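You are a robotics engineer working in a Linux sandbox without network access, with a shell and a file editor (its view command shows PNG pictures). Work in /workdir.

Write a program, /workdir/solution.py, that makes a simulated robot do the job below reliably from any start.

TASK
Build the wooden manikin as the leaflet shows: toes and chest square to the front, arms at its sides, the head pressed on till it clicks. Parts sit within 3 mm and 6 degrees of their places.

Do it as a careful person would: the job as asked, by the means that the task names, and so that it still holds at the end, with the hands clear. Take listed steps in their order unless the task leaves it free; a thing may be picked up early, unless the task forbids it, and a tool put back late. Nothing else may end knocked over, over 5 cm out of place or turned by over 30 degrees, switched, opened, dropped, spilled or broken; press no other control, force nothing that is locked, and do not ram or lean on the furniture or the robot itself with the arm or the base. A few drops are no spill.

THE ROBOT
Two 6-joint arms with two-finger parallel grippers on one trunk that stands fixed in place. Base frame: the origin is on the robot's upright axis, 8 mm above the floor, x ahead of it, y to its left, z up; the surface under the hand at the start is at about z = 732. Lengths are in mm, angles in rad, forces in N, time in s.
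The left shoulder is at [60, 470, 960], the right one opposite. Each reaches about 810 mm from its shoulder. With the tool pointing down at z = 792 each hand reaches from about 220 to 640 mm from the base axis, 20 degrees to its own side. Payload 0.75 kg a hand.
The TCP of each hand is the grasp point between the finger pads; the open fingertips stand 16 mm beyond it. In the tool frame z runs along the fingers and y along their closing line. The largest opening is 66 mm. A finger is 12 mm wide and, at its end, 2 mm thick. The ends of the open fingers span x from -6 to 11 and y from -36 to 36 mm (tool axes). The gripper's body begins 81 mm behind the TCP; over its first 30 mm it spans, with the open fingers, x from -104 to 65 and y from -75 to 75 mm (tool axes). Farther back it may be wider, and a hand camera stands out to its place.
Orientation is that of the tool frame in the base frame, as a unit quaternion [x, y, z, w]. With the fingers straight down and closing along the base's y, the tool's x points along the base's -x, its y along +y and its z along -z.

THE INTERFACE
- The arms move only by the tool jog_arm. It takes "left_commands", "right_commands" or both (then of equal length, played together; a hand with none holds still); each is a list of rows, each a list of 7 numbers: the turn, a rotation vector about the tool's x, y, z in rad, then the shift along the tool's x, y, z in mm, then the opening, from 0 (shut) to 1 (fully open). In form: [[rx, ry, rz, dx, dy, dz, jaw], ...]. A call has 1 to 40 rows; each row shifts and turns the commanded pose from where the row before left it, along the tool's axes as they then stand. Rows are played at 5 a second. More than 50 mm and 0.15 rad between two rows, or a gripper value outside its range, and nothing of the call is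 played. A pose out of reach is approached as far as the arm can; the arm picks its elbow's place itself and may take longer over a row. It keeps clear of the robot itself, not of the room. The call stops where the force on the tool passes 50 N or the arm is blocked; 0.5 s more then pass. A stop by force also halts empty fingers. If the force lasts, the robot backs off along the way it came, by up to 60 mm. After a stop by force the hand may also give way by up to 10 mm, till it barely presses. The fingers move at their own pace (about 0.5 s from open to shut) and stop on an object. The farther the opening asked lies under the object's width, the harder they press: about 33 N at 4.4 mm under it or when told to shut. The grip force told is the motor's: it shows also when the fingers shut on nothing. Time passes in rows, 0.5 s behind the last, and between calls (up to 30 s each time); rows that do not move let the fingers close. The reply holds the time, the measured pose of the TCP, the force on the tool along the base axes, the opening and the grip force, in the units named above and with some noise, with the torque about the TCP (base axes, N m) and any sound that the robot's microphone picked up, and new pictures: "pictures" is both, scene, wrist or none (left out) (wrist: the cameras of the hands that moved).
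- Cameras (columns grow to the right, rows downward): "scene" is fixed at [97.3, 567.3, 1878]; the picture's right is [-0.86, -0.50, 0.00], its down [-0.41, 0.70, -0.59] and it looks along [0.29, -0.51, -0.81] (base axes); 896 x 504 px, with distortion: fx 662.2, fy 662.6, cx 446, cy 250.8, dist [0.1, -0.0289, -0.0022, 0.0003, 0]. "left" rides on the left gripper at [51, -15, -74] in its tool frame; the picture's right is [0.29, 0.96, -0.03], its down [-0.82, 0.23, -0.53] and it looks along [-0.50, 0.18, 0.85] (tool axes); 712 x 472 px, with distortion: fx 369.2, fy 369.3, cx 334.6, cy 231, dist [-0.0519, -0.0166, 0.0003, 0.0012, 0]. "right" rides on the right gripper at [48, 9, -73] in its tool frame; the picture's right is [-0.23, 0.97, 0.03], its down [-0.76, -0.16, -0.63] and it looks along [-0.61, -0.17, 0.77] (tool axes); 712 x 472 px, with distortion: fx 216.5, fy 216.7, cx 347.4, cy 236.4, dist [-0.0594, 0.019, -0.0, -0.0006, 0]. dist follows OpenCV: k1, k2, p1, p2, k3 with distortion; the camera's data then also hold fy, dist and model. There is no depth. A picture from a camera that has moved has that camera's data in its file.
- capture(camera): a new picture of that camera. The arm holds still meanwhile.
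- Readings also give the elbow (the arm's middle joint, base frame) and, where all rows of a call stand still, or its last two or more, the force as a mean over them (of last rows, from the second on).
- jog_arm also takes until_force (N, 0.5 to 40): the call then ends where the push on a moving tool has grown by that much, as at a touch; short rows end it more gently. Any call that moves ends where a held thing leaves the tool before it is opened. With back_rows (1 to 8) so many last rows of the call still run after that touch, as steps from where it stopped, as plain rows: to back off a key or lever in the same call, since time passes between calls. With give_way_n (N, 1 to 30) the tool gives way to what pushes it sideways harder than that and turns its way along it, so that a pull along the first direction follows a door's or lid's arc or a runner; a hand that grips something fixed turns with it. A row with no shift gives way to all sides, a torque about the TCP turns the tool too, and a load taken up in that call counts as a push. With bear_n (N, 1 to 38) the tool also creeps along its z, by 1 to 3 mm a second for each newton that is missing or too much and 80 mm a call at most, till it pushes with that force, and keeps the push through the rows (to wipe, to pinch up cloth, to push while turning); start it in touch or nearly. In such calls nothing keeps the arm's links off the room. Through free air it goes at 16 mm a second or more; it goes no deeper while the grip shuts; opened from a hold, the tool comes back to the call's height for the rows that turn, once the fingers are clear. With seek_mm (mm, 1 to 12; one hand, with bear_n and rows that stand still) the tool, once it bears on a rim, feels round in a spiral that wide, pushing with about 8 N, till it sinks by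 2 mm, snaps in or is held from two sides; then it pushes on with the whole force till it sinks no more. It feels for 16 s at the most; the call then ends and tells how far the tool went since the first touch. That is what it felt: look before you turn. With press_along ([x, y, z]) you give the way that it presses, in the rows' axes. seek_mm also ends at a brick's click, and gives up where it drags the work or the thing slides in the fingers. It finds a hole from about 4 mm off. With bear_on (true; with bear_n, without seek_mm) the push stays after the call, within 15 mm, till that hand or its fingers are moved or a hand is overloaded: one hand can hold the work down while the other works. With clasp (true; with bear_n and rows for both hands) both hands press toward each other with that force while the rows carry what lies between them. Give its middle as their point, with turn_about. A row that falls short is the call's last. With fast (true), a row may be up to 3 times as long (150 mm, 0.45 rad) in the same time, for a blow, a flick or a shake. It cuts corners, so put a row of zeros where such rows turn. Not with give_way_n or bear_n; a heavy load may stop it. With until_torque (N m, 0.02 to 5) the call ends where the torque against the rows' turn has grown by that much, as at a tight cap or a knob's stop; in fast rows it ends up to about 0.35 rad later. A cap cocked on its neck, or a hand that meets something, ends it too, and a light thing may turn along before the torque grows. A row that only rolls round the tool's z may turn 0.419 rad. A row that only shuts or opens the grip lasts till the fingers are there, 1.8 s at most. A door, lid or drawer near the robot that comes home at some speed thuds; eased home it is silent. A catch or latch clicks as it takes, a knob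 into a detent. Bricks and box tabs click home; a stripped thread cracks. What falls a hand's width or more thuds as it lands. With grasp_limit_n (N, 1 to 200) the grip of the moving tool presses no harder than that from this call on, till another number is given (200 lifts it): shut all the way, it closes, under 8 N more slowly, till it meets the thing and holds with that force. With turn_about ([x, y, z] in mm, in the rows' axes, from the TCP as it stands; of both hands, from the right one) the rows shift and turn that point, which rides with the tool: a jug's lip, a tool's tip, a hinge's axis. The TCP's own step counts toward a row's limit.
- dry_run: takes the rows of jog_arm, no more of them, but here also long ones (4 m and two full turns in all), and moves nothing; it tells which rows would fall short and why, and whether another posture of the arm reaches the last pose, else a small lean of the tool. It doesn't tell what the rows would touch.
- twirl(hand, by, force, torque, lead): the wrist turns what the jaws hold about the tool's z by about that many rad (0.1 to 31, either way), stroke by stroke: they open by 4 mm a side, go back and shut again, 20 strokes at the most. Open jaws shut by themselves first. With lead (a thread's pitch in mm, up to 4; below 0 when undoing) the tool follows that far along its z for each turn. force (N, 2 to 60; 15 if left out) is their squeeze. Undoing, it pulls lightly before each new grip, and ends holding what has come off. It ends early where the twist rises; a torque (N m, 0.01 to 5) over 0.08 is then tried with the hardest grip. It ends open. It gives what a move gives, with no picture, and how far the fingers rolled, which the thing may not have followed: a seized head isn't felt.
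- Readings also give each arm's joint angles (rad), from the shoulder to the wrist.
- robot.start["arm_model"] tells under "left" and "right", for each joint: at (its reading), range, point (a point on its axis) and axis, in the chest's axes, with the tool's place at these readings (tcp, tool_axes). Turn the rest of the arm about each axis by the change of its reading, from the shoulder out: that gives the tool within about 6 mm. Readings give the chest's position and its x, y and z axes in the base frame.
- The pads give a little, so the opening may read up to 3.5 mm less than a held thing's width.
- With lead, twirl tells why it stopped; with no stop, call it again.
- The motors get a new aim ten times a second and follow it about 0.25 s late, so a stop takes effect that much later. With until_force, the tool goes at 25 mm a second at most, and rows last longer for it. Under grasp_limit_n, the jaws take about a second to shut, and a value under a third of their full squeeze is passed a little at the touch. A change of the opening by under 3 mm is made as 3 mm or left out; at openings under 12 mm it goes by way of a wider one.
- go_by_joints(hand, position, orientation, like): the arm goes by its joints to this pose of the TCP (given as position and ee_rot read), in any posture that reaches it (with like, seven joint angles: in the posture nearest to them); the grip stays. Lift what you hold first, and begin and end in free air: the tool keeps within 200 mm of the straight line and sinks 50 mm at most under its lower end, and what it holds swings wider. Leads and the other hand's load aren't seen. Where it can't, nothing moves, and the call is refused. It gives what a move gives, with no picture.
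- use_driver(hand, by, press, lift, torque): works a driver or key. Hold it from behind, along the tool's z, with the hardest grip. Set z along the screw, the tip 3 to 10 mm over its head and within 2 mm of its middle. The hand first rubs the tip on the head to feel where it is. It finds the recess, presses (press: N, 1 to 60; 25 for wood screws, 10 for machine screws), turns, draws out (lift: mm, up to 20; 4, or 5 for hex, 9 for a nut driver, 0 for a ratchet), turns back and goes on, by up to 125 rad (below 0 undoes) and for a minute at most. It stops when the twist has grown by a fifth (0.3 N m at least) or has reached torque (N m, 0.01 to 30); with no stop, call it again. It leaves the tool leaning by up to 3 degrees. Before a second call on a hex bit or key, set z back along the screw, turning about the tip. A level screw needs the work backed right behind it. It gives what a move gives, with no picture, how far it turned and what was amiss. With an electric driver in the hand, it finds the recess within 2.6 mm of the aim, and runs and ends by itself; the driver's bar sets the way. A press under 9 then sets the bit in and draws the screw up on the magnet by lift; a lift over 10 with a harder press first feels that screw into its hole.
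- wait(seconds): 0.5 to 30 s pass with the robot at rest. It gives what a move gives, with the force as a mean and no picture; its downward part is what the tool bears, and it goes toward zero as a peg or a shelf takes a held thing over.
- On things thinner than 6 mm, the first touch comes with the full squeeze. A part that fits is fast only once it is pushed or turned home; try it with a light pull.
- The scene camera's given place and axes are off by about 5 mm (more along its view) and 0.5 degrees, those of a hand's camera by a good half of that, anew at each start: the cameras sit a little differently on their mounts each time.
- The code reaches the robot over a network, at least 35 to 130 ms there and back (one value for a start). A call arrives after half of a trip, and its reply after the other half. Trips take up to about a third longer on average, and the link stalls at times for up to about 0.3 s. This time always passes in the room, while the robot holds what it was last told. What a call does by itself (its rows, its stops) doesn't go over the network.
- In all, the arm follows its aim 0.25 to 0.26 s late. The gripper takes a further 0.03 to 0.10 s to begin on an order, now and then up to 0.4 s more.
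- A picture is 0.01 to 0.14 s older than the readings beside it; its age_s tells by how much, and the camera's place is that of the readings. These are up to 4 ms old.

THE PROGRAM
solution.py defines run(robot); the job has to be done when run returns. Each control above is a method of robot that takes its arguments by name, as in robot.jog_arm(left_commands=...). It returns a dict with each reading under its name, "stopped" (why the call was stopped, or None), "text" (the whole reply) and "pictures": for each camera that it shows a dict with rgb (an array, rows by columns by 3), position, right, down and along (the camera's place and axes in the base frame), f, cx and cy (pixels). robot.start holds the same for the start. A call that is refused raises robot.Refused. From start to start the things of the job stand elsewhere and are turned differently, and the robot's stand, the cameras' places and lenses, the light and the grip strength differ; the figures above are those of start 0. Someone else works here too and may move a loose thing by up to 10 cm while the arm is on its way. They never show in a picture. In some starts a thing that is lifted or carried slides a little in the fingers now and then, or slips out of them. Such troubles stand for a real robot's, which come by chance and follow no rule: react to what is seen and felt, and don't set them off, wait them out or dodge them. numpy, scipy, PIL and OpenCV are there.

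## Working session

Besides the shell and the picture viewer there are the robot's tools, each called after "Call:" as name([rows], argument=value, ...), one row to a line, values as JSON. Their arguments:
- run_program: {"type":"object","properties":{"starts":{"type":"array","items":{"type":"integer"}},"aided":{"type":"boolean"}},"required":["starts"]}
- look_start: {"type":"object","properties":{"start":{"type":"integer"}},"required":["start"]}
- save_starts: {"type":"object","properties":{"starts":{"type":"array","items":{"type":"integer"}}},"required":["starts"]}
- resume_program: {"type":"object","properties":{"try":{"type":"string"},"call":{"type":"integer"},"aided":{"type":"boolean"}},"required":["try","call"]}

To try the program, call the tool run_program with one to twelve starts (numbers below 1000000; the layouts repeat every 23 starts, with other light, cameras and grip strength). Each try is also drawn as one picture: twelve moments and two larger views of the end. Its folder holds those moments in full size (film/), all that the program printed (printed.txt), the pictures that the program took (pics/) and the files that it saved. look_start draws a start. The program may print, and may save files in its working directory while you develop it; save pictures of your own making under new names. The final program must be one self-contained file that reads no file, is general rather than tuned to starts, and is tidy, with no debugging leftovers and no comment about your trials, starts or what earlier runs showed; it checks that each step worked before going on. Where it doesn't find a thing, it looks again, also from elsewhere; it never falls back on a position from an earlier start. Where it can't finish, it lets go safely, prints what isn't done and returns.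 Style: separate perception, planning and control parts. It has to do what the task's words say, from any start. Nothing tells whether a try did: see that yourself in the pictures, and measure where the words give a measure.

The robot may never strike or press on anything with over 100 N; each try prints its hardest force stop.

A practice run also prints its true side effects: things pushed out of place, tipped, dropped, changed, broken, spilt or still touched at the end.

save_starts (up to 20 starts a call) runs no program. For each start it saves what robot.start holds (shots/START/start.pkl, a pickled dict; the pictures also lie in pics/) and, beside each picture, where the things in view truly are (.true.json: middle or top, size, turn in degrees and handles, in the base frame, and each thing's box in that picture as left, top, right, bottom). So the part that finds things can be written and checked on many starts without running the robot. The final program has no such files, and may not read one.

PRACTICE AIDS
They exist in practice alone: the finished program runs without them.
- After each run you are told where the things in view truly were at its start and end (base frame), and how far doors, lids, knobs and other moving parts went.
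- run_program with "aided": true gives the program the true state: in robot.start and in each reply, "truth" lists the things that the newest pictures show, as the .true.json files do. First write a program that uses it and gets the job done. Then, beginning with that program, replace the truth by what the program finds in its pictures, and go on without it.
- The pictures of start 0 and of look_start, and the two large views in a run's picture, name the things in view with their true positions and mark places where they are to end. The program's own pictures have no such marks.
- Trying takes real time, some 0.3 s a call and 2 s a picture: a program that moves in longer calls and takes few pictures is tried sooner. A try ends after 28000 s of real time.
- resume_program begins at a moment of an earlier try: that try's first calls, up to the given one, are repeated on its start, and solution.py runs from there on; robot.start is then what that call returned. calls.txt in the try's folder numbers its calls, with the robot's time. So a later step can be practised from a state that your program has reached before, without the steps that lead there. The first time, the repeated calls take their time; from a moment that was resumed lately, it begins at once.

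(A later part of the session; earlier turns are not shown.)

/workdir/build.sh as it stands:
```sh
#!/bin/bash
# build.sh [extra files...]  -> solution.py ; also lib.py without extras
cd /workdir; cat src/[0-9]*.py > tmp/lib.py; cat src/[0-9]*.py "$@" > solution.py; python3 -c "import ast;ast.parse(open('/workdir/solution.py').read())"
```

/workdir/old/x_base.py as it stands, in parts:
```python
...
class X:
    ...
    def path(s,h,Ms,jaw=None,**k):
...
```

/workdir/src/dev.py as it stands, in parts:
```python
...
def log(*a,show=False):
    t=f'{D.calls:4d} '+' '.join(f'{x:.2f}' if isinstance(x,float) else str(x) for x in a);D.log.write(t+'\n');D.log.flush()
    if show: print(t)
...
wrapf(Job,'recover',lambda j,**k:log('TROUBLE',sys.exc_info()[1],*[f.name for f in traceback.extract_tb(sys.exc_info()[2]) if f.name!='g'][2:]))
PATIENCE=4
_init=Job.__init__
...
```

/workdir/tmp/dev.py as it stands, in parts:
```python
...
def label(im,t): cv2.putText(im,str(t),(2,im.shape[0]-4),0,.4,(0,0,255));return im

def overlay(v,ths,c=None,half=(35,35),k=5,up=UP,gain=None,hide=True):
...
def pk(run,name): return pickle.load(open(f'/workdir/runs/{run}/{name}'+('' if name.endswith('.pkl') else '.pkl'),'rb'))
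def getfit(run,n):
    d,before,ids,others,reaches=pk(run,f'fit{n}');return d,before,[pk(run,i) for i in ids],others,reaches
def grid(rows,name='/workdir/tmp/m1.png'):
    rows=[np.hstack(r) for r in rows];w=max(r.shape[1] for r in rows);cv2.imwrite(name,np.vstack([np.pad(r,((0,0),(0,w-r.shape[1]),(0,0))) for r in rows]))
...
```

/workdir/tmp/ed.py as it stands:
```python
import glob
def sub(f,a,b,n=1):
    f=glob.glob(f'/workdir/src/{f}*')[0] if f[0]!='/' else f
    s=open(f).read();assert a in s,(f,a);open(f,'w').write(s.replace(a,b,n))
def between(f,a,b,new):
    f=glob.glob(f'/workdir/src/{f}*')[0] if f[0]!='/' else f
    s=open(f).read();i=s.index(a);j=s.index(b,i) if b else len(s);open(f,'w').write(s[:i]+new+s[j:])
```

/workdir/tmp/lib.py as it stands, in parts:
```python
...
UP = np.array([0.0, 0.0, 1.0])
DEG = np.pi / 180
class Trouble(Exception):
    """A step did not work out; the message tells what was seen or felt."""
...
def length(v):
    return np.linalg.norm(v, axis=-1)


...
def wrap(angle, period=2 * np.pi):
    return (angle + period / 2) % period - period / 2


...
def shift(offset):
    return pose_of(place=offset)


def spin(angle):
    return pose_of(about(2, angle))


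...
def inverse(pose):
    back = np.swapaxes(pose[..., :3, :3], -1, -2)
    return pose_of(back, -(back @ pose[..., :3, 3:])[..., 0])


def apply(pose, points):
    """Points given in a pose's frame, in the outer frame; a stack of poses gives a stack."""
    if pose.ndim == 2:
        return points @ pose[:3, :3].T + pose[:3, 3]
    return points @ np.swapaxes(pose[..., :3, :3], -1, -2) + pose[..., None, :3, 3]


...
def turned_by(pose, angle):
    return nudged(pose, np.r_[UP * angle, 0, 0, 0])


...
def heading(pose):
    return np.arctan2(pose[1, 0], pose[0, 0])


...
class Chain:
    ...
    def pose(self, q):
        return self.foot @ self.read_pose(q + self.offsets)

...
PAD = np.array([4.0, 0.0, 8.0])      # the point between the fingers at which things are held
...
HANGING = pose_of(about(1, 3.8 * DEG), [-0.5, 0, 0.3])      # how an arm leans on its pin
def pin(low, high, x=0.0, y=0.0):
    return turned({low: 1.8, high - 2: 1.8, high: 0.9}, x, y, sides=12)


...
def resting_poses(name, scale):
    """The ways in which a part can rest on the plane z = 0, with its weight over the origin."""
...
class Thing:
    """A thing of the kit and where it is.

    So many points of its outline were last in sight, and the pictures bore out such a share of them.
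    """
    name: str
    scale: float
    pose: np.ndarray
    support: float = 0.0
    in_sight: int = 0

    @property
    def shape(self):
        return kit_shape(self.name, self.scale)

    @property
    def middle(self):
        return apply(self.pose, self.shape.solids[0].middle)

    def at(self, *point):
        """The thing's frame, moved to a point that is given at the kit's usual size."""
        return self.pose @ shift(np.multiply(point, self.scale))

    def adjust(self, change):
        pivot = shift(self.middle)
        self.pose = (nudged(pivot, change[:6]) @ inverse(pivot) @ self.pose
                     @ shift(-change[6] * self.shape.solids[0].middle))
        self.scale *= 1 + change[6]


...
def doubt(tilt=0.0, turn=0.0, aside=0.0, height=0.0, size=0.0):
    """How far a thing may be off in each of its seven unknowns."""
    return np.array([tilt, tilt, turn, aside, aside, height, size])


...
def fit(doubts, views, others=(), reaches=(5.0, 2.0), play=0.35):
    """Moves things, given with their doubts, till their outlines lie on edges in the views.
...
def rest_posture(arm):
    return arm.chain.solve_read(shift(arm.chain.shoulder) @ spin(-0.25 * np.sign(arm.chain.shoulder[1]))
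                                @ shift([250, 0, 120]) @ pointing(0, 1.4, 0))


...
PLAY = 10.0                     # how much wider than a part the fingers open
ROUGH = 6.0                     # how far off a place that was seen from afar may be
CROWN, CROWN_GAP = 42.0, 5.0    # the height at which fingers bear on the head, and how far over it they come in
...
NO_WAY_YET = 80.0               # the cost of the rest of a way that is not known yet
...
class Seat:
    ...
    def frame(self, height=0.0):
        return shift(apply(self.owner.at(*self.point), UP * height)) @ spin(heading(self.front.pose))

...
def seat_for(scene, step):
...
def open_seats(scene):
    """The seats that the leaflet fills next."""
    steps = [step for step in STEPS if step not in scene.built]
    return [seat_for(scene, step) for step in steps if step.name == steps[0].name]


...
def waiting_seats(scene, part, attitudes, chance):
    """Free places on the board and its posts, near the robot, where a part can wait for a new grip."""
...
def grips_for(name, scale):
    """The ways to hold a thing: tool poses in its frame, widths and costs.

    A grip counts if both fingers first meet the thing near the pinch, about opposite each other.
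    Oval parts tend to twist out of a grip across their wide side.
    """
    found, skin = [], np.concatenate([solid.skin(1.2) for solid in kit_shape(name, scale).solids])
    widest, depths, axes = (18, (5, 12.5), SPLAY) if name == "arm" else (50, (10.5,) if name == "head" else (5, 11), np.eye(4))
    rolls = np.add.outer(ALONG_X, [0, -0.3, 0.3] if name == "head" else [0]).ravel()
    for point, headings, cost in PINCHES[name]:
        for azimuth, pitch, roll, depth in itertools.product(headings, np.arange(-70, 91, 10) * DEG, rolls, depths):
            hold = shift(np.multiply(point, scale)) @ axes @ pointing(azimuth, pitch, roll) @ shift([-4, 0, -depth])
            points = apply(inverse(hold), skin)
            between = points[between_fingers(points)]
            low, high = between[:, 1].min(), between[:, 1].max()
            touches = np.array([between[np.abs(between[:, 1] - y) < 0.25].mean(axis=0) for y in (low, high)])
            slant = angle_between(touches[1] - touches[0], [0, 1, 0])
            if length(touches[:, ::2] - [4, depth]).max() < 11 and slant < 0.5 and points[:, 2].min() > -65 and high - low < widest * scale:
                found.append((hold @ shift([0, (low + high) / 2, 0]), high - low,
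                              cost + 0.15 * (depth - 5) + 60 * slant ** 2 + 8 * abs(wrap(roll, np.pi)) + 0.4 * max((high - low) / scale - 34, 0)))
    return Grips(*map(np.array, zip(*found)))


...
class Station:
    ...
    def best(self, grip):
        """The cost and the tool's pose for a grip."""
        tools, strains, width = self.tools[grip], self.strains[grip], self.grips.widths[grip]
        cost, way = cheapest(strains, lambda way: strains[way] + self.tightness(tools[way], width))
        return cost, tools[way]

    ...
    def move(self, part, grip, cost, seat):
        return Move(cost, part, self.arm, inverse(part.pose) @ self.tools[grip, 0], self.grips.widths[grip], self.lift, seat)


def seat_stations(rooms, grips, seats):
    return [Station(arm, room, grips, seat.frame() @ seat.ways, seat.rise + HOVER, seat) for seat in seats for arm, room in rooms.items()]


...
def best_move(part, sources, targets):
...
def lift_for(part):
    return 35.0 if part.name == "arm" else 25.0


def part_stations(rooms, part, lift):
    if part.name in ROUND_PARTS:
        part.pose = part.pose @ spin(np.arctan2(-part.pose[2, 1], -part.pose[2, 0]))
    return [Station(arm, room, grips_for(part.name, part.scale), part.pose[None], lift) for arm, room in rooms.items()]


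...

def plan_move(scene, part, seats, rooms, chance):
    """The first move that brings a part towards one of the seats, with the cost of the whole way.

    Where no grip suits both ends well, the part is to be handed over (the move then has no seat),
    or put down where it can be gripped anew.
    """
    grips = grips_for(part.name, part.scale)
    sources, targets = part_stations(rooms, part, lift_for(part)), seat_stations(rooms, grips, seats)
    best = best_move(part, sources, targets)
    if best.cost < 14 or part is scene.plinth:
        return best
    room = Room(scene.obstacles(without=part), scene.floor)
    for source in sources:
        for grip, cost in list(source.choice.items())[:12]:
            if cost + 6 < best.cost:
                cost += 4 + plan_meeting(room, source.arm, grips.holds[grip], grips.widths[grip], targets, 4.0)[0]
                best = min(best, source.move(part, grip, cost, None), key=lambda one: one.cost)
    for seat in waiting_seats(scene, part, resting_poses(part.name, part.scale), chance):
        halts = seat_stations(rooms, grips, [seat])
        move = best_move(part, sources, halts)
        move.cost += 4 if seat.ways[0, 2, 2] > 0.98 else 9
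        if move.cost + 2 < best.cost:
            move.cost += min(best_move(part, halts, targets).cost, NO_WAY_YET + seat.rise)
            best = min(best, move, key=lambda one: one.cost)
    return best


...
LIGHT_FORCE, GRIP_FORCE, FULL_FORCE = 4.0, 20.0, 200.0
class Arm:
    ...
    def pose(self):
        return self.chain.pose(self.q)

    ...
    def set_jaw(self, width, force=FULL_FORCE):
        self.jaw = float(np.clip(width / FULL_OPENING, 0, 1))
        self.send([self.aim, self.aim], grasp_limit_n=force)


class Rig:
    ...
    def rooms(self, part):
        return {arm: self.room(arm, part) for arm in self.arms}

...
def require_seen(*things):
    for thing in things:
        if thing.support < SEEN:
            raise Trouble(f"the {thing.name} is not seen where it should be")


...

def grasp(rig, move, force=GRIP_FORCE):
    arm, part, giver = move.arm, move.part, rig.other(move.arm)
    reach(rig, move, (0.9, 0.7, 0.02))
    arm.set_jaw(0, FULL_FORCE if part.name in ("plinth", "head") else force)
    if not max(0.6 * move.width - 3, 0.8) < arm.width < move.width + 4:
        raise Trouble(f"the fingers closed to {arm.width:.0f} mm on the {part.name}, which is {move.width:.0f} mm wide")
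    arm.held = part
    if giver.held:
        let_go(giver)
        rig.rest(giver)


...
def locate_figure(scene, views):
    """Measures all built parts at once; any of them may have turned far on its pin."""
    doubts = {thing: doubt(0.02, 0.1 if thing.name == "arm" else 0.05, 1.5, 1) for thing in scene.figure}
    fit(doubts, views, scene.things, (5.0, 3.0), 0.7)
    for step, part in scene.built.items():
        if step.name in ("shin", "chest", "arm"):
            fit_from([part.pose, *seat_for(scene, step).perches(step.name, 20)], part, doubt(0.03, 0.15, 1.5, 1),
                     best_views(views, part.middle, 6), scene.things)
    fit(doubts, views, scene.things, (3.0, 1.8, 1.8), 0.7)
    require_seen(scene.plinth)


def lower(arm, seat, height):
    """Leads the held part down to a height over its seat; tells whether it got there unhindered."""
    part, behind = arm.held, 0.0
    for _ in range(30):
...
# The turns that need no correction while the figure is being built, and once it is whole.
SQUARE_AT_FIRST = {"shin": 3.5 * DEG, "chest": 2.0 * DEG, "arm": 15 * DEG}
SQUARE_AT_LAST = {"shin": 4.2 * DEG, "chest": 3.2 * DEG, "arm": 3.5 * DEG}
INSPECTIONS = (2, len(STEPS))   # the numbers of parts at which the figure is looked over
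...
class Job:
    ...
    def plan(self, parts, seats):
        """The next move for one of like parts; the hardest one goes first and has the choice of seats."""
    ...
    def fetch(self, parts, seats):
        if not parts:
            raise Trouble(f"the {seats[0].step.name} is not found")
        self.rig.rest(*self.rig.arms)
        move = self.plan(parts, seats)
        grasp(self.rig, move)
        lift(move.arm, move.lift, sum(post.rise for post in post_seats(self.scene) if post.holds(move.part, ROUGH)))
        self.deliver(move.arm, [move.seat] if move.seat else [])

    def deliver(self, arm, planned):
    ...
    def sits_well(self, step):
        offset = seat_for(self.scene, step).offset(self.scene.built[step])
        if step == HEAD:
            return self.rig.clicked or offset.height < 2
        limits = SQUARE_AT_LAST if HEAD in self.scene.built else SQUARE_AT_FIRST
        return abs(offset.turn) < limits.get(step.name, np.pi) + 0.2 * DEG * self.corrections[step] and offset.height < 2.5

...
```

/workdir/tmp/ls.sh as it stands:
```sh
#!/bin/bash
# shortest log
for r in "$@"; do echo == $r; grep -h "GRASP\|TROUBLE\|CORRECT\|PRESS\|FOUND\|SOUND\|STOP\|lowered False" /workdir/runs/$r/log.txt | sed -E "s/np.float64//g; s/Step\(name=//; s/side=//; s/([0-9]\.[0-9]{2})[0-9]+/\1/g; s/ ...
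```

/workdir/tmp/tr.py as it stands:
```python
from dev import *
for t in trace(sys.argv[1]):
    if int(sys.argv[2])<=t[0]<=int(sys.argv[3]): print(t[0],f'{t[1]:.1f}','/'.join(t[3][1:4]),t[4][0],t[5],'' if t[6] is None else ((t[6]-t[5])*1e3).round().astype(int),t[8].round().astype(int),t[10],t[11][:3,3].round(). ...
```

```bash
cd /workdir; tmp/ls.sh 055_start235 055_start240 | cut -c1-110; for r in 237 239; do echo == $r; tmp/ls.sh 055_start$r | grep -v "> '\| push\|FOUND" | cut -c1-100; done
```

```text
== 055_start235
 94 FOUND thigh0.83 shin0.78 thigh0.76 head0.71 hip0.74 waist0.71 shin0.75 arm0.65 arm0.63 chest0.56
 180 FOUND thigh0.84 shin0.78 thigh0.76 head0.73 hip0.73 waist0.76 shin0.75 arm0.67 arm0.64 chest0.56
 182 G shin right c5.3 w15.9 -> 'shin', 1)
 249 CORRECT shin 1 h0.6 a1.1 turn-5.2 tilt0.2 
 252 G shin left c3.7 w15.9 -> 'shin', 1)
 295 G shin left c9.6 w15.0 -> 'shin', -1)
 373 CORRECT shin -1 h0.3 a0.3 turn3.9 tilt0.1 
 373 G shin right c3.9 w14.8 -> 'shin', -1)
 429 G thigh left c1.8 w20.6 -> 'thigh', 1)
 487 G thigh right c2.2 w20.6 -> 'thigh', -1)
 543 G hip left c13.8 w43.4 -> 'hip', 0)
 584 SOUND heard: thud
 584 STOP stopped in row 4 (left hand): the held thing left the tool; the commanded pose is now the measured o
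 584 TROUBLE the left arm stopped in row 4 (left hand): the held thing left the tool; the commanded pose is no
 643 FOUND head0.74 waist0.74 arm0.64 arm0.69 chest0.58 hip0.59
 643 G hip right c11.8 w46.4 -> 'hip', 0)
 683 lowered False h15.3 a2.8 turn-0.4 tilt0.7 [6.9 5.3 9.3]
 730 G waist right c4.9 w20.9 -> 'waist', 0)
 789 G chest right c0.2 w27.2 -> 'chest', 0)
 846 G arm left c13.4 w11.9 -> (-215, 90, 120.0)
 909 G arm left c4.7 w11.8 -> 'arm', 1)
 949 lowered False h14.0 a0.8 turn0.1 tilt0.1 [ 4.6 -3.3 -0.3]
1007 G arm right c1.9 w11.9 -> 'arm', -1)
1064 G head right c19.5 w24.9 -> 'head', 0)
1100 PRESS left c15.6 dir [ 0.24 -0.9 -0.37] other [-0.42 0.89 -0.19]
1125 SOUND heard: snap
1185 CORRECT chest 0 h-0.2 a1.0 turn-4.9 tilt0.2 
1185 G chest right c1.4 w27.2 -> 'chest', 0)
1255 CORRECT arm -1 h0.5 a0.6 turn6.9 tilt4.1 
1124  push r 2.40 22.50 [1. 4. 2.] [ 0.4  2.3 -6.5]
1125  push l 20.00 13.20 [-1. -2. 20.] [ -0.1   3.9 -11.6]
== 055_start240
 95 FOUND thigh0.81 waist0.83 thigh0.73 shin0.74 arm0.67 shin0.68 hip0.67 arm0.62 chest0.55 head0.56
 181 FOUND thigh0.82 waist0.84 thigh0.75 shin0.75 arm0.69 shin0.70 hip0.66 arm0.63 chest0.57 head0.61
 181 G shin right c11.3 w16.7 -> ((158.01), (-82.54), 10.0)
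 229 G shin right c1.4 w16.7 -> 'shin', -1)
 299 G shin right c3.4 w16.7 -> 'shin', 1)
 378 G thigh right c8.5 w21.4 -> 'thigh', -1)
 441 G thigh right c1.9 w21.6 -> 'thigh', 1)
 505 G hip right c9.3 w29.5 -> 'hip', 0)
 567 G waist right c4.7 w21.9 -> 'waist', 0)
 623 G chest right c0.9 w28.6 -> 'chest', 0)
 684 G arm left c14.2 w10.9 -> None
 716 G arm right c1.5 w12.4 -> 'arm', -1)
 775 G arm right c18.7 w12.4 -> (180, 70, 120.0)
 839 G arm right c18.0 w12.4 -> (180, 70, 120.0)
 900 G arm right c18.1 w12.4 -> (180, 70, 120.0)
 958 G arm right c18.0 w12.4 -> (180, 70, 120.0)
1020 G arm right c18.1 w12.4 -> (180, 70, 120.0)
1082 G arm right c18.0 w12.4 -> (180, 70, 120.0)
1140 G arm right c18.0 w12.4 -> (180, 70, 120.0)
1203 G arm right c18.0 w12.4 -> (180, 70, 120.0)
1263 G arm right c18.1 w12.4 -> (180, 70, 120.0)
1327 G arm right c16.8 w11.0 -> 'arm', 1)
1387 G head right c13.6 w26.1 -> 'head', 0)
1431 PRESS left c5.0 dir [ 0.12 -0.92 -0.37] other [ 0.83 -0.16 0.53]
1464 SOUND heard: snap
1524 CORRECT arm -1 h0.4 a0.7 turn4.6 tilt3.8 
1463  push r 4.20 23.50 [-2.  1.  7.] [-4.7  4.4 -5.6]
1464  push l 32.00 12.20 [-2. -0. 22.] [ -4.8   5.4 -11.5]
== 237
== 055_start237
 182 G shin right c9.5 w17.6 -> ((83.56), (-99.40), 10.0)
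 368 CORRECT shin -1 h0.2 a0.4 turn-5.2 tilt0.4 
 788 G arm right c14.3 w15.8 -> None
 912 PRESS left c4.0 dir [ 0.86 -0.35 -0.37] other [-0.05 0.99 0.16]
 935 SOUND heard: snap
== 239
== 055_start239
 592 lowered False h58.8 a1.5 turn0.2 tilt0.5 [ 2.4 4.6 12.8]
 821 PRESS left c7.1 dir [ 0. -0.93 -0.37] other [-0.17 0.99 0.01]
 847 SOUND heard: snap
```

```bash
cd /workdir && awk '$1>=543 && $1<=586' runs/055_start235/log.txt | sed 's/np.float64//g; s/  */ /g' | cut -c1-150 | grep -v "locate_on_seat [lr]* plinth"; cd tmp; python3 tr.py 055_start235 574 584 | cut -c1-40,95-200; cat s10.py
```

```text
 543 GRASP hip left cost 13.8 w43.4 at [530. 83. 757.] dir [ 0.65 0.04 -0.76] -> Step(name='hip', side=0)
 550 fit 55 reach ll hip s0.76 n338 r[-0.3 0. -0.4] d[-0. -0.5 0.3]
 554 fit 56 reach lll hip s0.77 n483 r[-0. -0. -0.6] d[-0.2 -0.1 0.1]
 557 closed 43.30 err [-1.68 -0.62 -0. ]
 560 fit 57 has_slipped l hip s0.79 n129 r[-0.7 -0.5 -3.1] d[ 0.8 -1.7 0.6]
 572 fit 58 locate_held lrr hip s0.71 n446 r[ 0.8 0.6 -3.7] d[-1. -1.7 0.1]
 572 fit 60 locate_on_seat lrr hip s0.72 n449 r[ 0. -0. -0.] d[ 0.1 -0.2 0.1] plinth s0.75 n199 r[0. 0. 0.] d[-0.2 0.1 -0.1]
 572 measured h27.4 a2.4 turn-4.1 tilt1.2 rise 15.26
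 581 aimed h18.4 a0.7 turn-0.2 tilt0.8
 584 SOUND heard: thud
 584 STOP stopped in row 4 (left hand): the held thing left the tool; the commanded pose is now the measured one
 584 TROUBLE the left arm stopped in row 4 (left hand): the held thing left the tool; the commanded pose is now the measured one fetch deliver put thr
574 1068.1 follow/settle/lead_to l [-1.20 0 2] 43.3 [330 -59 908]
575 1068.9 follow/settle/lead_to l [-1.2-10] [ 1 -1  2] 43.3 [330 -60 908]
576 1069.7 follow/settle/lead_to l [-1.2-10] [ 1 -1  2] 43.3 [330 -59 907]
577 1070.5 follow/settle/lead_to l [-1.20 0 1] 43.3 [332 -59 908]
578 1071.3 follow/settle/lead_to l [-1.2 0 -2  2] 43.3 [330 -57 905]
579 1072.1 follow/settle/lead_to l [-1.2-2  2  0] 43.3 [330 -58 905]
580 1073.2 follow/settle/lead_to l [-1.2 -3] [ 4 -7 -2] 43.3 [330 -60 909]
581 1074.0 follow/settle/lead_to l [-1.2  3] [ 2 -4 -3] 43.3 [330 -58 909]
582 1075.2 follow/slide/lower l [-1.23  ] [-3  7  0] 43.3 [330 -59 906]
583 1076.3 follow/slide/lower l [-1.23  ] [-2  5  1] 43.3 [331 -61 906]
584 1078.4 follow/slide/lower l [-1.23   1  0] 17.6 [329 -58 900]
from dev import *
j=pk(sys.argv[1],sys.argv[2]);sc=j.scene;rig=j.rig
for a in rig.arms: a.q=rest_posture(a);a.width=66
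seats=open_seats(sc);t=time.time()
for p in [p for p in sc.loose if p.name==seats[0].step.name]:
  for sc.cramped in (False,True):
    m=plan_move(sc,p,seats,rig.rooms(p),rig.chance)
    print(sc.cramped,p.middle.round(),m.arm.side,round(m.cost,1),round(m.width),apply(m.hold,np.array([4,0,8.])).round(),(p.pose@m.hold)[:3,2],m.seat and (m.seat.step or np.round(m.seat.point)),[(len(s.choice),round(min(s.choice.values(),default=0))) for s in part_stations(rig.rooms(p),p,25.)],round(time.time()-t))
    if m.cost<np.inf: break
```

```bash
cd /workdir && python3 - <<'E'
import sys;sys.path.insert(0,'tmp')
from ed import *
sub('42',"0.4 * max((high - low) / scale - 34, 0)","1.3 * max((high - low) / scale - WIDE, 0)")
sub('42',"ROUGH = 6.0 ","WIDE = 36.0                     # a wider grip lies along an oval part, which then tends to twist out of it\nROUGH = 6.0 ")
sub('42',"    Oval parts tend to twist out of a grip across their wide side.\n","")
sub('52',"""    arm.set_jaw(0, FULL_FORCE if part.name in ("plinth", "head") else force)
""","""    arm.set_jaw(0, force or squeeze_for(move))
""")
sub('52',"def grasp(rig, move, force=GRIP_FORCE):",'''def squeeze_for(move):
    if move.part.name in ("plinth", "head"):
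        return FULL_FORCE
    return GRIP_FORCE if move.width < (WIDE + 4) * move.part.scale else 2 * LIGHT_FORCE


def grasp(rig, move, force=None):''')
E
./build.sh; cd tmp; ls ../runs/055_start240/ck*; cat > s16.py <<'E'
from dev import *
j=pk(sys.argv[1],sys.argv[2]);sc=j.scene;rig=j.rig
for a in rig.arms: a.q=rest_posture(a);a.width=66
seats=open_seats(sc)
p=[p for p in sc.loose if p.name==seats[0].step.name][0];rooms=rig.rooms(p);g=grips_for(p.name,p.scale)
src,tg=part_stations(rooms,p,lift_for(p)),seat_stations(rooms,g,seats)
def d(m): return f'{m.arm.side[0]} {m.cost:.1f} w{m.width:.1f} z{apply(m.hold,PAD)[2]:.0f}'
print('heading',heading(p.pose)/DEG,'direct',d(best_move(p,src,tg)))
for s in waiting_seats(sc,p,resting_poses(p.name,p.scale),rig.chance):
    if s.rise:
        h=seat_stations(rooms,g,[s]);a,b=best_move(p,src,h),best_move(p,h,tg)
        if b.cost<np.inf: print(s.point[0],round(heading(s.frame()@s.ways[0])/DEG),d(a),'then',b.arm.side,round(b.cost,1))
E
python3 s16.py 055_start240 ck897
```

```text
../runs/055_start240/ck1017.pkl
../runs/055_start240/ck1079.pkl
../runs/055_start240/ck1137.pkl
../runs/055_start240/ck1200.pkl
../runs/055_start240/ck1260.pkl
../runs/055_start240/ck1324.pkl
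../runs/055_start240/ck1384.pkl
../runs/055_start240/ck1483.pkl
../runs/055_start240/ck1544.pkl
../runs/055_start240/ck1585.pkl
../runs/055_start240/ck181.pkl
../runs/055_start240/ck226.pkl
../runs/055_start240/ck296.pkl
../runs/055_start240/ck361.pkl
../runs/055_start240/ck378.pkl
../runs/055_start240/ck438.pkl
../runs/055_start240/ck502.pkl
../runs/055_start240/ck564.pkl
../runs/055_start240/ck620.pkl
../runs/055_start240/ck681.pkl
../runs/055_start240/ck736.pkl
../runs/055_start240/ck772.pkl
../runs/055_start240/ck836.pkl
../runs/055_start240/ck897.pkl
../runs/055_start240/ck955.pkl
heading -179.42623076288515 direct r 21.3 w18.1 z-4
-215 44 l inf w12.4 z-11 then left 22.8
-215 59 l inf w12.4 z-11 then left 12.7
-215 74 l inf w12.4 z-11 then left 8.9
-215 89 l inf w12.4 z-11 then left 6.5
-215 104 l inf w12.4 z-11 then left 4.7
-215 119 l inf w12.4 z-11 then left 3.9
-215 134 l inf w12.4 z-11 then left 4.4
-215 149 l inf w12.4 z-11 then left 4.7
-215 164 l inf w12.4 z-11 then left 4.4
-215 179 l inf w12.4 z-11 then left 3.9
-215 -166 l inf w12.4 z-11 then left 4.6
-215 -151 l inf w12.4 z-11 then left 7.3
-215 -136 l inf w12.4 z-11 then left 12.4
180 -76 r 4.2 w12.4 z-10 then right 14.4
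180 -61 r 6.0 w12.3 z-10 then right 9.3
180 -46 r 8.3 w15.0 z4 then right 8.4
180 -31 r 9.2 w15.0 z4 then right 8.0
180 -16 r 9.1 w15.0 z4 then right 7.7
180 -1 r 9.0 w15.0 z4 then right 7.5
180 14 r 9.0 w15.0 z4 then right 7.4
180 29 r 9.0 w15.0 z4 then right 7.4
180 44 r 9.0 w15.0 z4 then right 7.5
180 59 r 9.1 w15.0 z4 then right 7.7
180 74 r 8.7 w15.0 z4 then right 8.1
180 89 r 7.9 w15.0 z4 then right 8.5
180 104 r 6.6 w15.0 z5 then right 9.9
180 119 r 3.7 w12.4 z-10 then right 14.0
180 134 r 2.8 w12.4 z-10 then right 14.8
180 149 r 2.5 w12.4 z-10 then right 23.7
180 164 r 2.2 w12.4 z-10 then right 13.8
180 179 r 2.0 w12.4 z-10 then right 12.1
180 -166 r 2.1 w12.4 z-10 then right 13.4
180 -151 r 2.1 w12.4 z-10 then right 13.7
180 -136 r 2.0 w12.4 z-10 then right 14.1
180 -121 r 2.3 w12.4 z-10 then right 15.9
```

```bash
cd /workdir && python3 - <<'E'
import sys;sys.path.insert(0,'tmp')
from ed import *
sub('22',"    in_sight: int = 0\n","    in_sight: int = 0\n    fetched: int = 0\n")
sub('22','"""A thing of the kit and where it is.','"""A thing of the kit, where it is and how often it has been fetched.')
sub('42','''    or put down where it can be gripped anew.
''','''    or put down where it can be gripped anew, which is liked less each time.
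''')
sub('42','''        halts = seat_stations(rooms, grips, [seat])
        move = best_move(part, sources, halts)
        move.cost += 4 if seat.ways[0, 2, 2] > 0.98 else 9
        if move.cost + 2 < best.cost:
            move.cost += min(best_move(part, halts, targets).cost, NO_WAY_YET + seat.rise)
''','''        move = best_move(part, sources, seat_stations(rooms, grips, [seat]))
        move.cost += (4 if seat.ways[0, 2, 2] > 0.98 else 9) + min(part.fetched, 4) * chance.uniform(3, 8)
        if move.cost + 2 < best.cost:
            move.cost += min(cost_onward(part, seat, rooms, targets), NO_WAY_YET + seat.rise)
''')
sub('42','''def plan_move(''','''def cost_onward(part, seat, rooms, targets):
    """The cost of the move from a waiting place to one of the targets."""
    left_alone = replace(seat, ways=seat.ways @ HANGING) if seat.rise else seat
    return best_move(part, seat_stations(rooms, targets[0].grips, [left_alone]), targets).cost


def plan_move(''')
sub('42','''    grips = grips_for(part.name, part.scale)
    targets = seat_stations(rooms, grips, seats)
    rated = [(best_move(part, seat_stations(rooms, grips, [seat]), targets).cost, seat)
''','''    targets = seat_stations(rooms, grips_for(part.name, part.scale), seats)
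    rated = [(cost_onward(part, seat, rooms, targets), seat)
''')
sub('60','''        move = self.plan(parts, seats)
''','''        move = self.plan(parts, seats)
        move.part.fetched += 1
        if move.part.fetched > 2 * PATIENCE:
            raise Trouble(f"the {move.part.name} gets no nearer to its place")
''')
sub('60','"chest": 3.2 * DEG, "arm": 3.5 * DEG}','"chest": 2.8 * DEG, "arm": 2.7 * DEG}')
sub('60','0.2 * DEG * self.corrections[step]','0.25 * DEG * self.corrections[step]')
sub('60','{"shin": 3.5 * DEG','{"shin": 3.2 * DEG')
sub('60','{"shin": 4.2 * DEG','{"shin": 3.8 * DEG')
E
sed -i 's/^PATIENCE=4/PATIENCE=5/' src/dev.py; ./build.sh; cd tmp; python3 s10.py 055_start240 ck772; python3 s10.py 055_start240 ck897;  ls ../runs/055_start235/ck5*; python3 s10.py 055_start235 ck540; python3 s10.py 048_start230 ck492; grep locate_figure ../runs/055_start239/log.txt | cut -c1-50
```

```text
False [ 604. -286.  881.] right 19.5 15 [-2. -1. 11.] [ 0.23 -0.45 -0.86] [180.  70. 120.] [(0, 0), (24, 2)] 15
False [ 603. -286.  881.] right 18.5 12 [ 12.   0. -10.] [ 0.34  0.   -0.94] [-153.  -65.   10.] [(0, 0), (24, 1)] 14
../runs/055_start235/ck540.pkl
False [530.  83. 757.] left 17.6 40 [-1.  2. 19.] [ 0.61  0.2  -0.76] Step(name='hip', side=0) [(24, 16), (4, 11)] 3
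False [542.  -0. 761.] right 9.7 30 [-2.  0. 20.] [ 0.19  0.62 -0.76] Step(name='hip', side=0) [(24, 13), (20, 9)] 1
 325   fit 19 locate_figure llrr plinth s0.73 n131
 325   fit 20 locate_figure llrr plinth s0.73 n131
 907   fit 104 locate_figure llllllrrrrrr plinth s
 907   fit 105 locate_figure llllllrrrrrr plinth s
```

```bash
cd /workdir/tmp; cat ../src/32_fitting.py | sed -n 1,110p; python3 - <<'E'
from dev import *
d,b,V,others,_=getfit('055_start239',105);T=list(d);A=[t for t in T if t.name=='arm']
for a in A: print(a.middle,(heading(a.pose)-heading(T[0].pose))/DEG,(inverse(T[0].pose)@a.pose)[:3,2]/DEG,a.support)
a=min(A,key=lambda t:t.middle[1])
ims=[label(overlay(v,[a],c=a.middle-UP*20,half=(28,42),k=4),f'{v.side} {length(v.eye-a.middle):.0f}') for v in V]
grid([ims[:6],ims[6:]])
E
```

```text
# ======================================================================================
# Perception: fitting shapes to pictures
# ======================================================================================

def sample(image, pixels, smooth=cv2.INTER_LINEAR):
    return cv2.remap(image, pixels.astype(np.float32), None, smooth, borderMode=cv2.BORDER_REPLICATE)


def hidden(eye, points, bodies):
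    """Which points an eye can't see for the bodies, given as pose, solids and a margin."""
    covered = np.zeros(len(points), bool)
    for pose, solids, margin in bodies:
        back = inverse(pose)
        local_eye, local_points = apply(back, eye), apply(back, points)
        for solid in solids:
            covered |= solid.hides(local_eye, local_points, margin)
    return covered


def find_edges(view, points, outward, reach):
    """Looks across an outline for edges that run along it.

    Gives for each point the offsets and strengths of the four best edges, and a pixel's size.
    """
    pixels = view.project(points)
    across = (view.project(points + 0.1 * outward) - pixels) * 10
    along = unit(view.project(points + 0.1 * np.cross(outward, unit(points - view.eye))) - pixels)
    count = int(np.clip(2 * reach * np.median(length(across)), 6, 40))
    offsets = np.linspace(-reach, reach, 2 * count + 1)
    lines = pixels[:, None] + offsets[:, None] * across[:, None]
    (left, top), (right, bottom) = np.maximum(lines.min(axis=(0, 1)) - 6, 0).astype(int), lines.max(axis=(0, 1)).astype(int) + 7
    image = cv2.GaussianBlur(view.rgb[top:bottom, left:right].astype(np.float32), (5, 5), 0.7)
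    lines -= [left, top]
    span = np.maximum(0.8, 0.7 * length(across) * reach / count)[:, None, None]

    def contrast(direction):
        ahead, behind = (sample(image, lines + way * span * direction[:, None], cv2.INTER_CUBIC) for way in (1, -1))
        grey = (ahead - behind).mean(axis=2)
        return np.hypot(grey, 1.5 * length(ahead - behind - grey[..., None])) / (40 + ahead.mean(axis=(1, 2)))[:, None]

    rise = contrast(along[:, ::-1] * [1, -1])
    before, here, after = rise[:, :-2], rise[:, 1:-1], rise[:, 2:]
    clean = np.maximum(here - contrast(along)[:, 1:-1], 0) * ((here > before) & (here >= after))
    places = offsets[1:-1] + reach / count * (after - before) / np.maximum(2 * (2 * here - before - after), 1e-9) * (clean > 0)
    best = np.argsort(-clean, axis=1)[:, :4]
    strength = np.take_along_axis(clean, best, axis=1)
    return np.take_along_axis(places, best, axis=1), strength ** 2 / (strength ** 2 + 0.04 ** 2), 1 / length(across)


def doubt(tilt=0.0, turn=0.0, aside=0.0, height=0.0, size=0.0):
    """How far a thing may be off in each of its seven unknowns."""
    return np.array([tilt, tilt, turn, aside, aside, height, size])


def outline_evidence(things, views, others, reach, shifts):
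    """The edges near the things' outlines, and how each unknown would move these outlines.

    After the things' own unknowns come the shifts: a small one for each view, and one of the
    other arm against the arm that took the first view.
    """
    rows, own = [], 7 * len(things)
    for v, view in enumerate(views):
        foreign = view.side != views[0].side
        for t, thing in enumerate(things):
            points, outward = thing.shape.outline(apply(inverse(thing.pose), view.eye))
            points, outward = apply(thing.pose, points), outward @ thing.pose[:3, :3].T
            shifted = points + shifts[v] + shifts[-1] * foreign
            keep = view.shows(view.project(shifted), 5)
            cover = [(one.pose, one.shape.solids, 0.0) for one in (*things, *others) if one is not thing]
            keep[keep] = ~hidden(view.eye, (points + 1.5 * unit(view.eye - points))[keep], view.hands + cover)
            if keep.sum() >= 5:
                levers, outward = points[keep] - thing.middle, outward[keep]
                effect = np.zeros((len(levers), own + shifts.size))
                effect[:, 7 * t:7 * t + 7] = np.c_[np.cross(levers, outward), outward, np.sum(levers * outward, axis=1)]
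                effect[:, own + 3 * v:own + 3 * v + 3], effect[:, -3:] = outward, outward * foreign
                rows.append((np.full(len(levers), t), effect, *find_edges(view, shifted[keep], outward, reach)))
    return [np.concatenate(column) for column in zip(*rows)]


def fit(doubts, views, others=(), reaches=(5.0, 2.0), play=0.35):
    """Moves things, given with their doubts, till their outlines lie on edges in the views.

    Notes each one's support. The other things only count as covering them. Each view but the
    first may be off its place by about the play.
    """
    things, own = list(doubts), 7 * len(doubts)
    spread = np.r_[np.ravel(list(doubts.values())), np.repeat([0.3] + [play] * (len(views) - 1) + [0.8], 3)]
    total, chance = np.zeros(len(spread)), np.random.default_rng(0)
    for reach in reaches:
        for thing in things:
            thing.support, thing.in_sight = 0.0, 0
        evidence = outline_evidence(things, views, [one for one in others if one not in doubts], reach, total[own:].reshape(-1, 3))
        if not evidence:
            return
        owner, effect, offsets, strength, pixel = evidence
        effect, sharp = effect * spread, np.hypot(0.5 * pixel, 0.3)
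        guesses = chance.normal(size=(1 if reach < 3 else 16, len(spread)))
        guesses[0] = 0
        for blur in np.linspace(0.3 * reach, 0, 8).tolist() + [0, 0]:
            width = np.hypot(sharp, blur)
            match = strength * np.exp(-0.5 * ((offsets - (guesses @ effect.T)[..., None]) / width[:, None]) ** 2)
            share = 0.3 * match / ((0.1 + match.sum(axis=2)) * width ** 2)[..., None]
            guesses = np.array([np.linalg.solve((effect.T * one.sum(axis=1)) @ effect + np.eye(len(spread)),
                                                (one * offsets).sum(axis=1) @ effect - total) for one in share])
        best = np.argmax(0.3 * np.log(0.1 + match.sum(axis=2)).sum(axis=1) - 0.5 * length(guesses + total) ** 2)
        total += guesses[best]
        for t, thing in enumerate(things):
            thing.adjust((guesses[best] * spread)[7 * t:7 * t + 7])
            thing.in_sight = np.sum(owner == t)
            thing.support = match[best, owner == t].max(axis=1).sum() / max(thing.in_sight, 20)
[343.08  -0.17 966.54] -182.43395725625047 [-3.72 -0.18 57.17] 0.661600696310452
[362.35  54.25 966.02] -0.5669221266425449 [ 4.13  0.02 57.15] 0.6516717046030095
```

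View /workdir/tmp/m1.png

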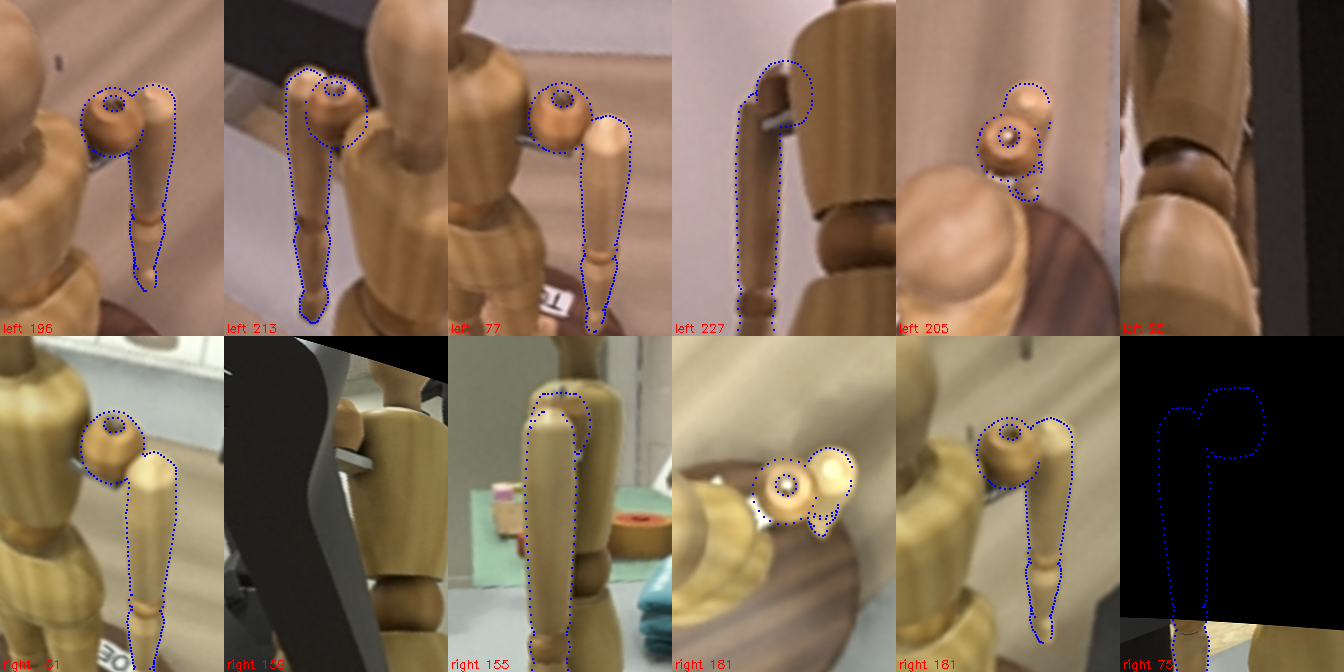

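```bash
cd /workdir/runs; ls 055_start239 | grep -v "pkl$"; ls 055_start239/film | head -20; grep -l "truly" -r 055_start239 --include=*.txt --include=*.json | head; grep -h "INSPECTED\|CORRECT" 036_start8/log.txt 051_start230/log.txt | cut -c1-120 | head -5
```

```text
calls.txt
film
film.png
log.txt
pics
printed.txt
solution.py
00_0s.png
01_38s.png
02_92s.png
03_137s.png
04_256s.png
05_379s.png
06_587s.png
07_824s.png
08_1018s.png
09_1194s.png
10_1470s.png
11_1639s.png
 926 CORRECT arm 1 h0.3 a0.8 turn-2.7 tilt4.0 TRUE arm+ -1, arm- 2, chest 0, shin+ 2, shin- -1
 944 CORRECT arm -1 h0.3 a0.7 turn1.6 tilt3.9 TRUE arm+ 2, arm- 3, chest -1, shin+ 2, shin- -1
 971 INSPECTED False arm+ 1.6, arm- 0.7, chest -1.0, shin+ 1.0, shin- -0.7 TRUE arm+ 0, arm- 1, chest -2, shin+ 2, shin-
1007 CORRECT arm -1 h0.3 a0.6 turn-1.0 tilt3.9 TRUE arm+ 0, arm- 1, chest -2, shin+ 2, shin- -1
1030 INSPECTED False arm+ -0.5, arm- 2.1, chest -2.9, shin+ 2.9, shin- 0.4 TRUE arm+ 0, arm- 1, chest -3, shin+ 2, shin-
```

```bash
cd /workdir/tmp; cat > e50.py <<'E'
from dev import *
import re
S=[]
def lastfit(run,call=None):
    n=None
    for l in open(f'../runs/{run}/log.txt'):
        m=re.match(r'\s*(\d+)\s+fit (\d+) locate_figure',l)
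        if m and (call is None or int(m[1])<=call): n=m[2]
    return n
for run,t in (('055_start235',(1,0,-1)),('055_start237',(-3,2,-2)),('055_start239',(-1,-5,-1)),('055_start240',(1,0,-2))): S.append((run,lastfit(run),t))
S.append(('048_start230',lastfit('048_start230',1472),(9,8,0)))
for run in ('049_start230','051_start230'):
    seen=set()
    for l in open(f'../runs/{run}/log.txt'):
        m=re.match(r'\s*(\d+) CORRECT.*TRUE arm\+ (\S+), arm- (\S+), chest (\S+),',l)
        if m and (n:=lastfit(run,int(m[1]))) and n not in seen: seen.add(n);S.append((run,n,tuple(float(x) for x in m.groups()[1:])))
R=[]
for run,n,t in S:
    d,b,V,others,_=getfit(run,n);T=list(d)
    def est():
        F=inverse(shift(T[0].pose[:3,3])@spin(heading(T[0].pose)));C=[x for x in T if x.name=='chest'][0];o=[]
        for a in sorted([x for x in T if x.name=='arm'],key=lambda a:-(F@a.pose)[0,3]):
            p=min((C.at(s*29.5,0,35.75)[:3,3] for s in(1,-1)),key=lambda p:length(p-a.middle))
            v=F[:3,:3]@(a.at(12.6,0,-5)[:3,3]-p);v2=F[:3,:3]@(a.at(14,0,-30)[:3,3]-a.middle)
            o.append([wrap(heading(F@a.pose),np.pi)/DEG,np.arctan(v[1]/v[0])/DEG,np.arctan(v2[1]/v2[0])/DEG])
        return np.array(o)-np.array(t[:2])[:,None]
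    e0=est()
    A=[x for x in T if x.name=='arm']
    for a in A: fit({a:doubt(.02,.1,1,1)},V,others,(1.5,1.2,1.2),0.7)
    e1=est();R.append(np.c_[e0,e1]);print(run,t,R[-1].round(1).tolist())
R=np.concatenate(R);print(R.mean(0),np.sqrt((R**2).mean(0)))
E
python3 e50.py
```

```text
055_start235 (1, 0, -1) [[-0.0, -1.3, 0.6, 0.9, 0.3, 1.6], [-0.6, -3.2, -3.3, -0.9, -3.0, -3.7]]
055_start237 (-3, 2, -2) [[0.4, 0.4, -0.1, 0.7, 1.0, 0.3], [0.0, 0.6, 1.6, 0.4, 2.6, 1.9]]
055_start239 (-1, -5, -1) [[0.4, 0.8, -0.1, 0.2, 0.3, -0.3], [2.6, 1.2, 1.8, 2.4, 1.1, 1.9]]
055_start240 (1, 0, -2) [[-0.8, 0.2, 0.3, -1.0, -0.2, 0.2], [-0.0, -0.0, -0.4, -0.2, -0.5, -0.6]]
048_start230 (9, 8, 0) [[0.7, 0.3, 1.9, 0.3, 1.0, 1.5], [-1.9, -0.1, 0.4, -1.6, -0.9, 0.4]]
049_start230 (9.0, 8.0, 0.0) [[0.4, 0.6, 1.4, 0.2, 1.2, 1.2], [-1.9, -0.0, 0.5, -1.5, -0.5, 0.8]]
051_start230 (9.0, 8.0, 0.0) [[0.4, 0.3, 1.5, 0.4, 1.0, 1.5], [-1.7, 0.1, 0.6, -1.8, -0.5, 0.6]]
051_start230 (7.0, 13.0, 1.0) [[-0.6, -0.0, 0.6, -0.6, -0.2, 0.7], [-0.8, 1.1, 1.6, -0.6, 1.7, 1.8]]
051_start230 (0.0, 8.0, 1.0) [[2.1, 0.3, 1.4, 2.1, 2.2, 1.4], [-3.2, -1.0, -2.0, -2.9, -1.2, -1.9]]
[-0.25  0.01  0.47 -0.2   0.29  0.51] [1.39 0.97 1.39 1.31 1.33 1.5 ]
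```

```bash
cd /workdir && python3 - <<'E'
import sys;sys.path.insert(0,'tmp')
from ed import *
sub('52','''    require_seen(scene.plinth)
''','''    require_seen(scene.plinth)
    for step, part in scene.built.items():
        if step.name == "arm":
            pin_aside = apply(inverse(part.pose), seat_for(scene, step).frame(7.0)[:3, 3])[1]
            part.pose = turned_by(part.pose, -0.04 * np.clip(pin_aside, -1, 1))
''')
sub('52','''"""Measures all built parts at once; any of them may have turned far on its pin."""''','''"""Measures all built parts at once; any of them may have turned far on its pin.

    An arm's turn shows in where its limb is against its ball, and just as much against its pin.
    """''')
E
./build.sh src/dev.py
```

```text
(no output)
```

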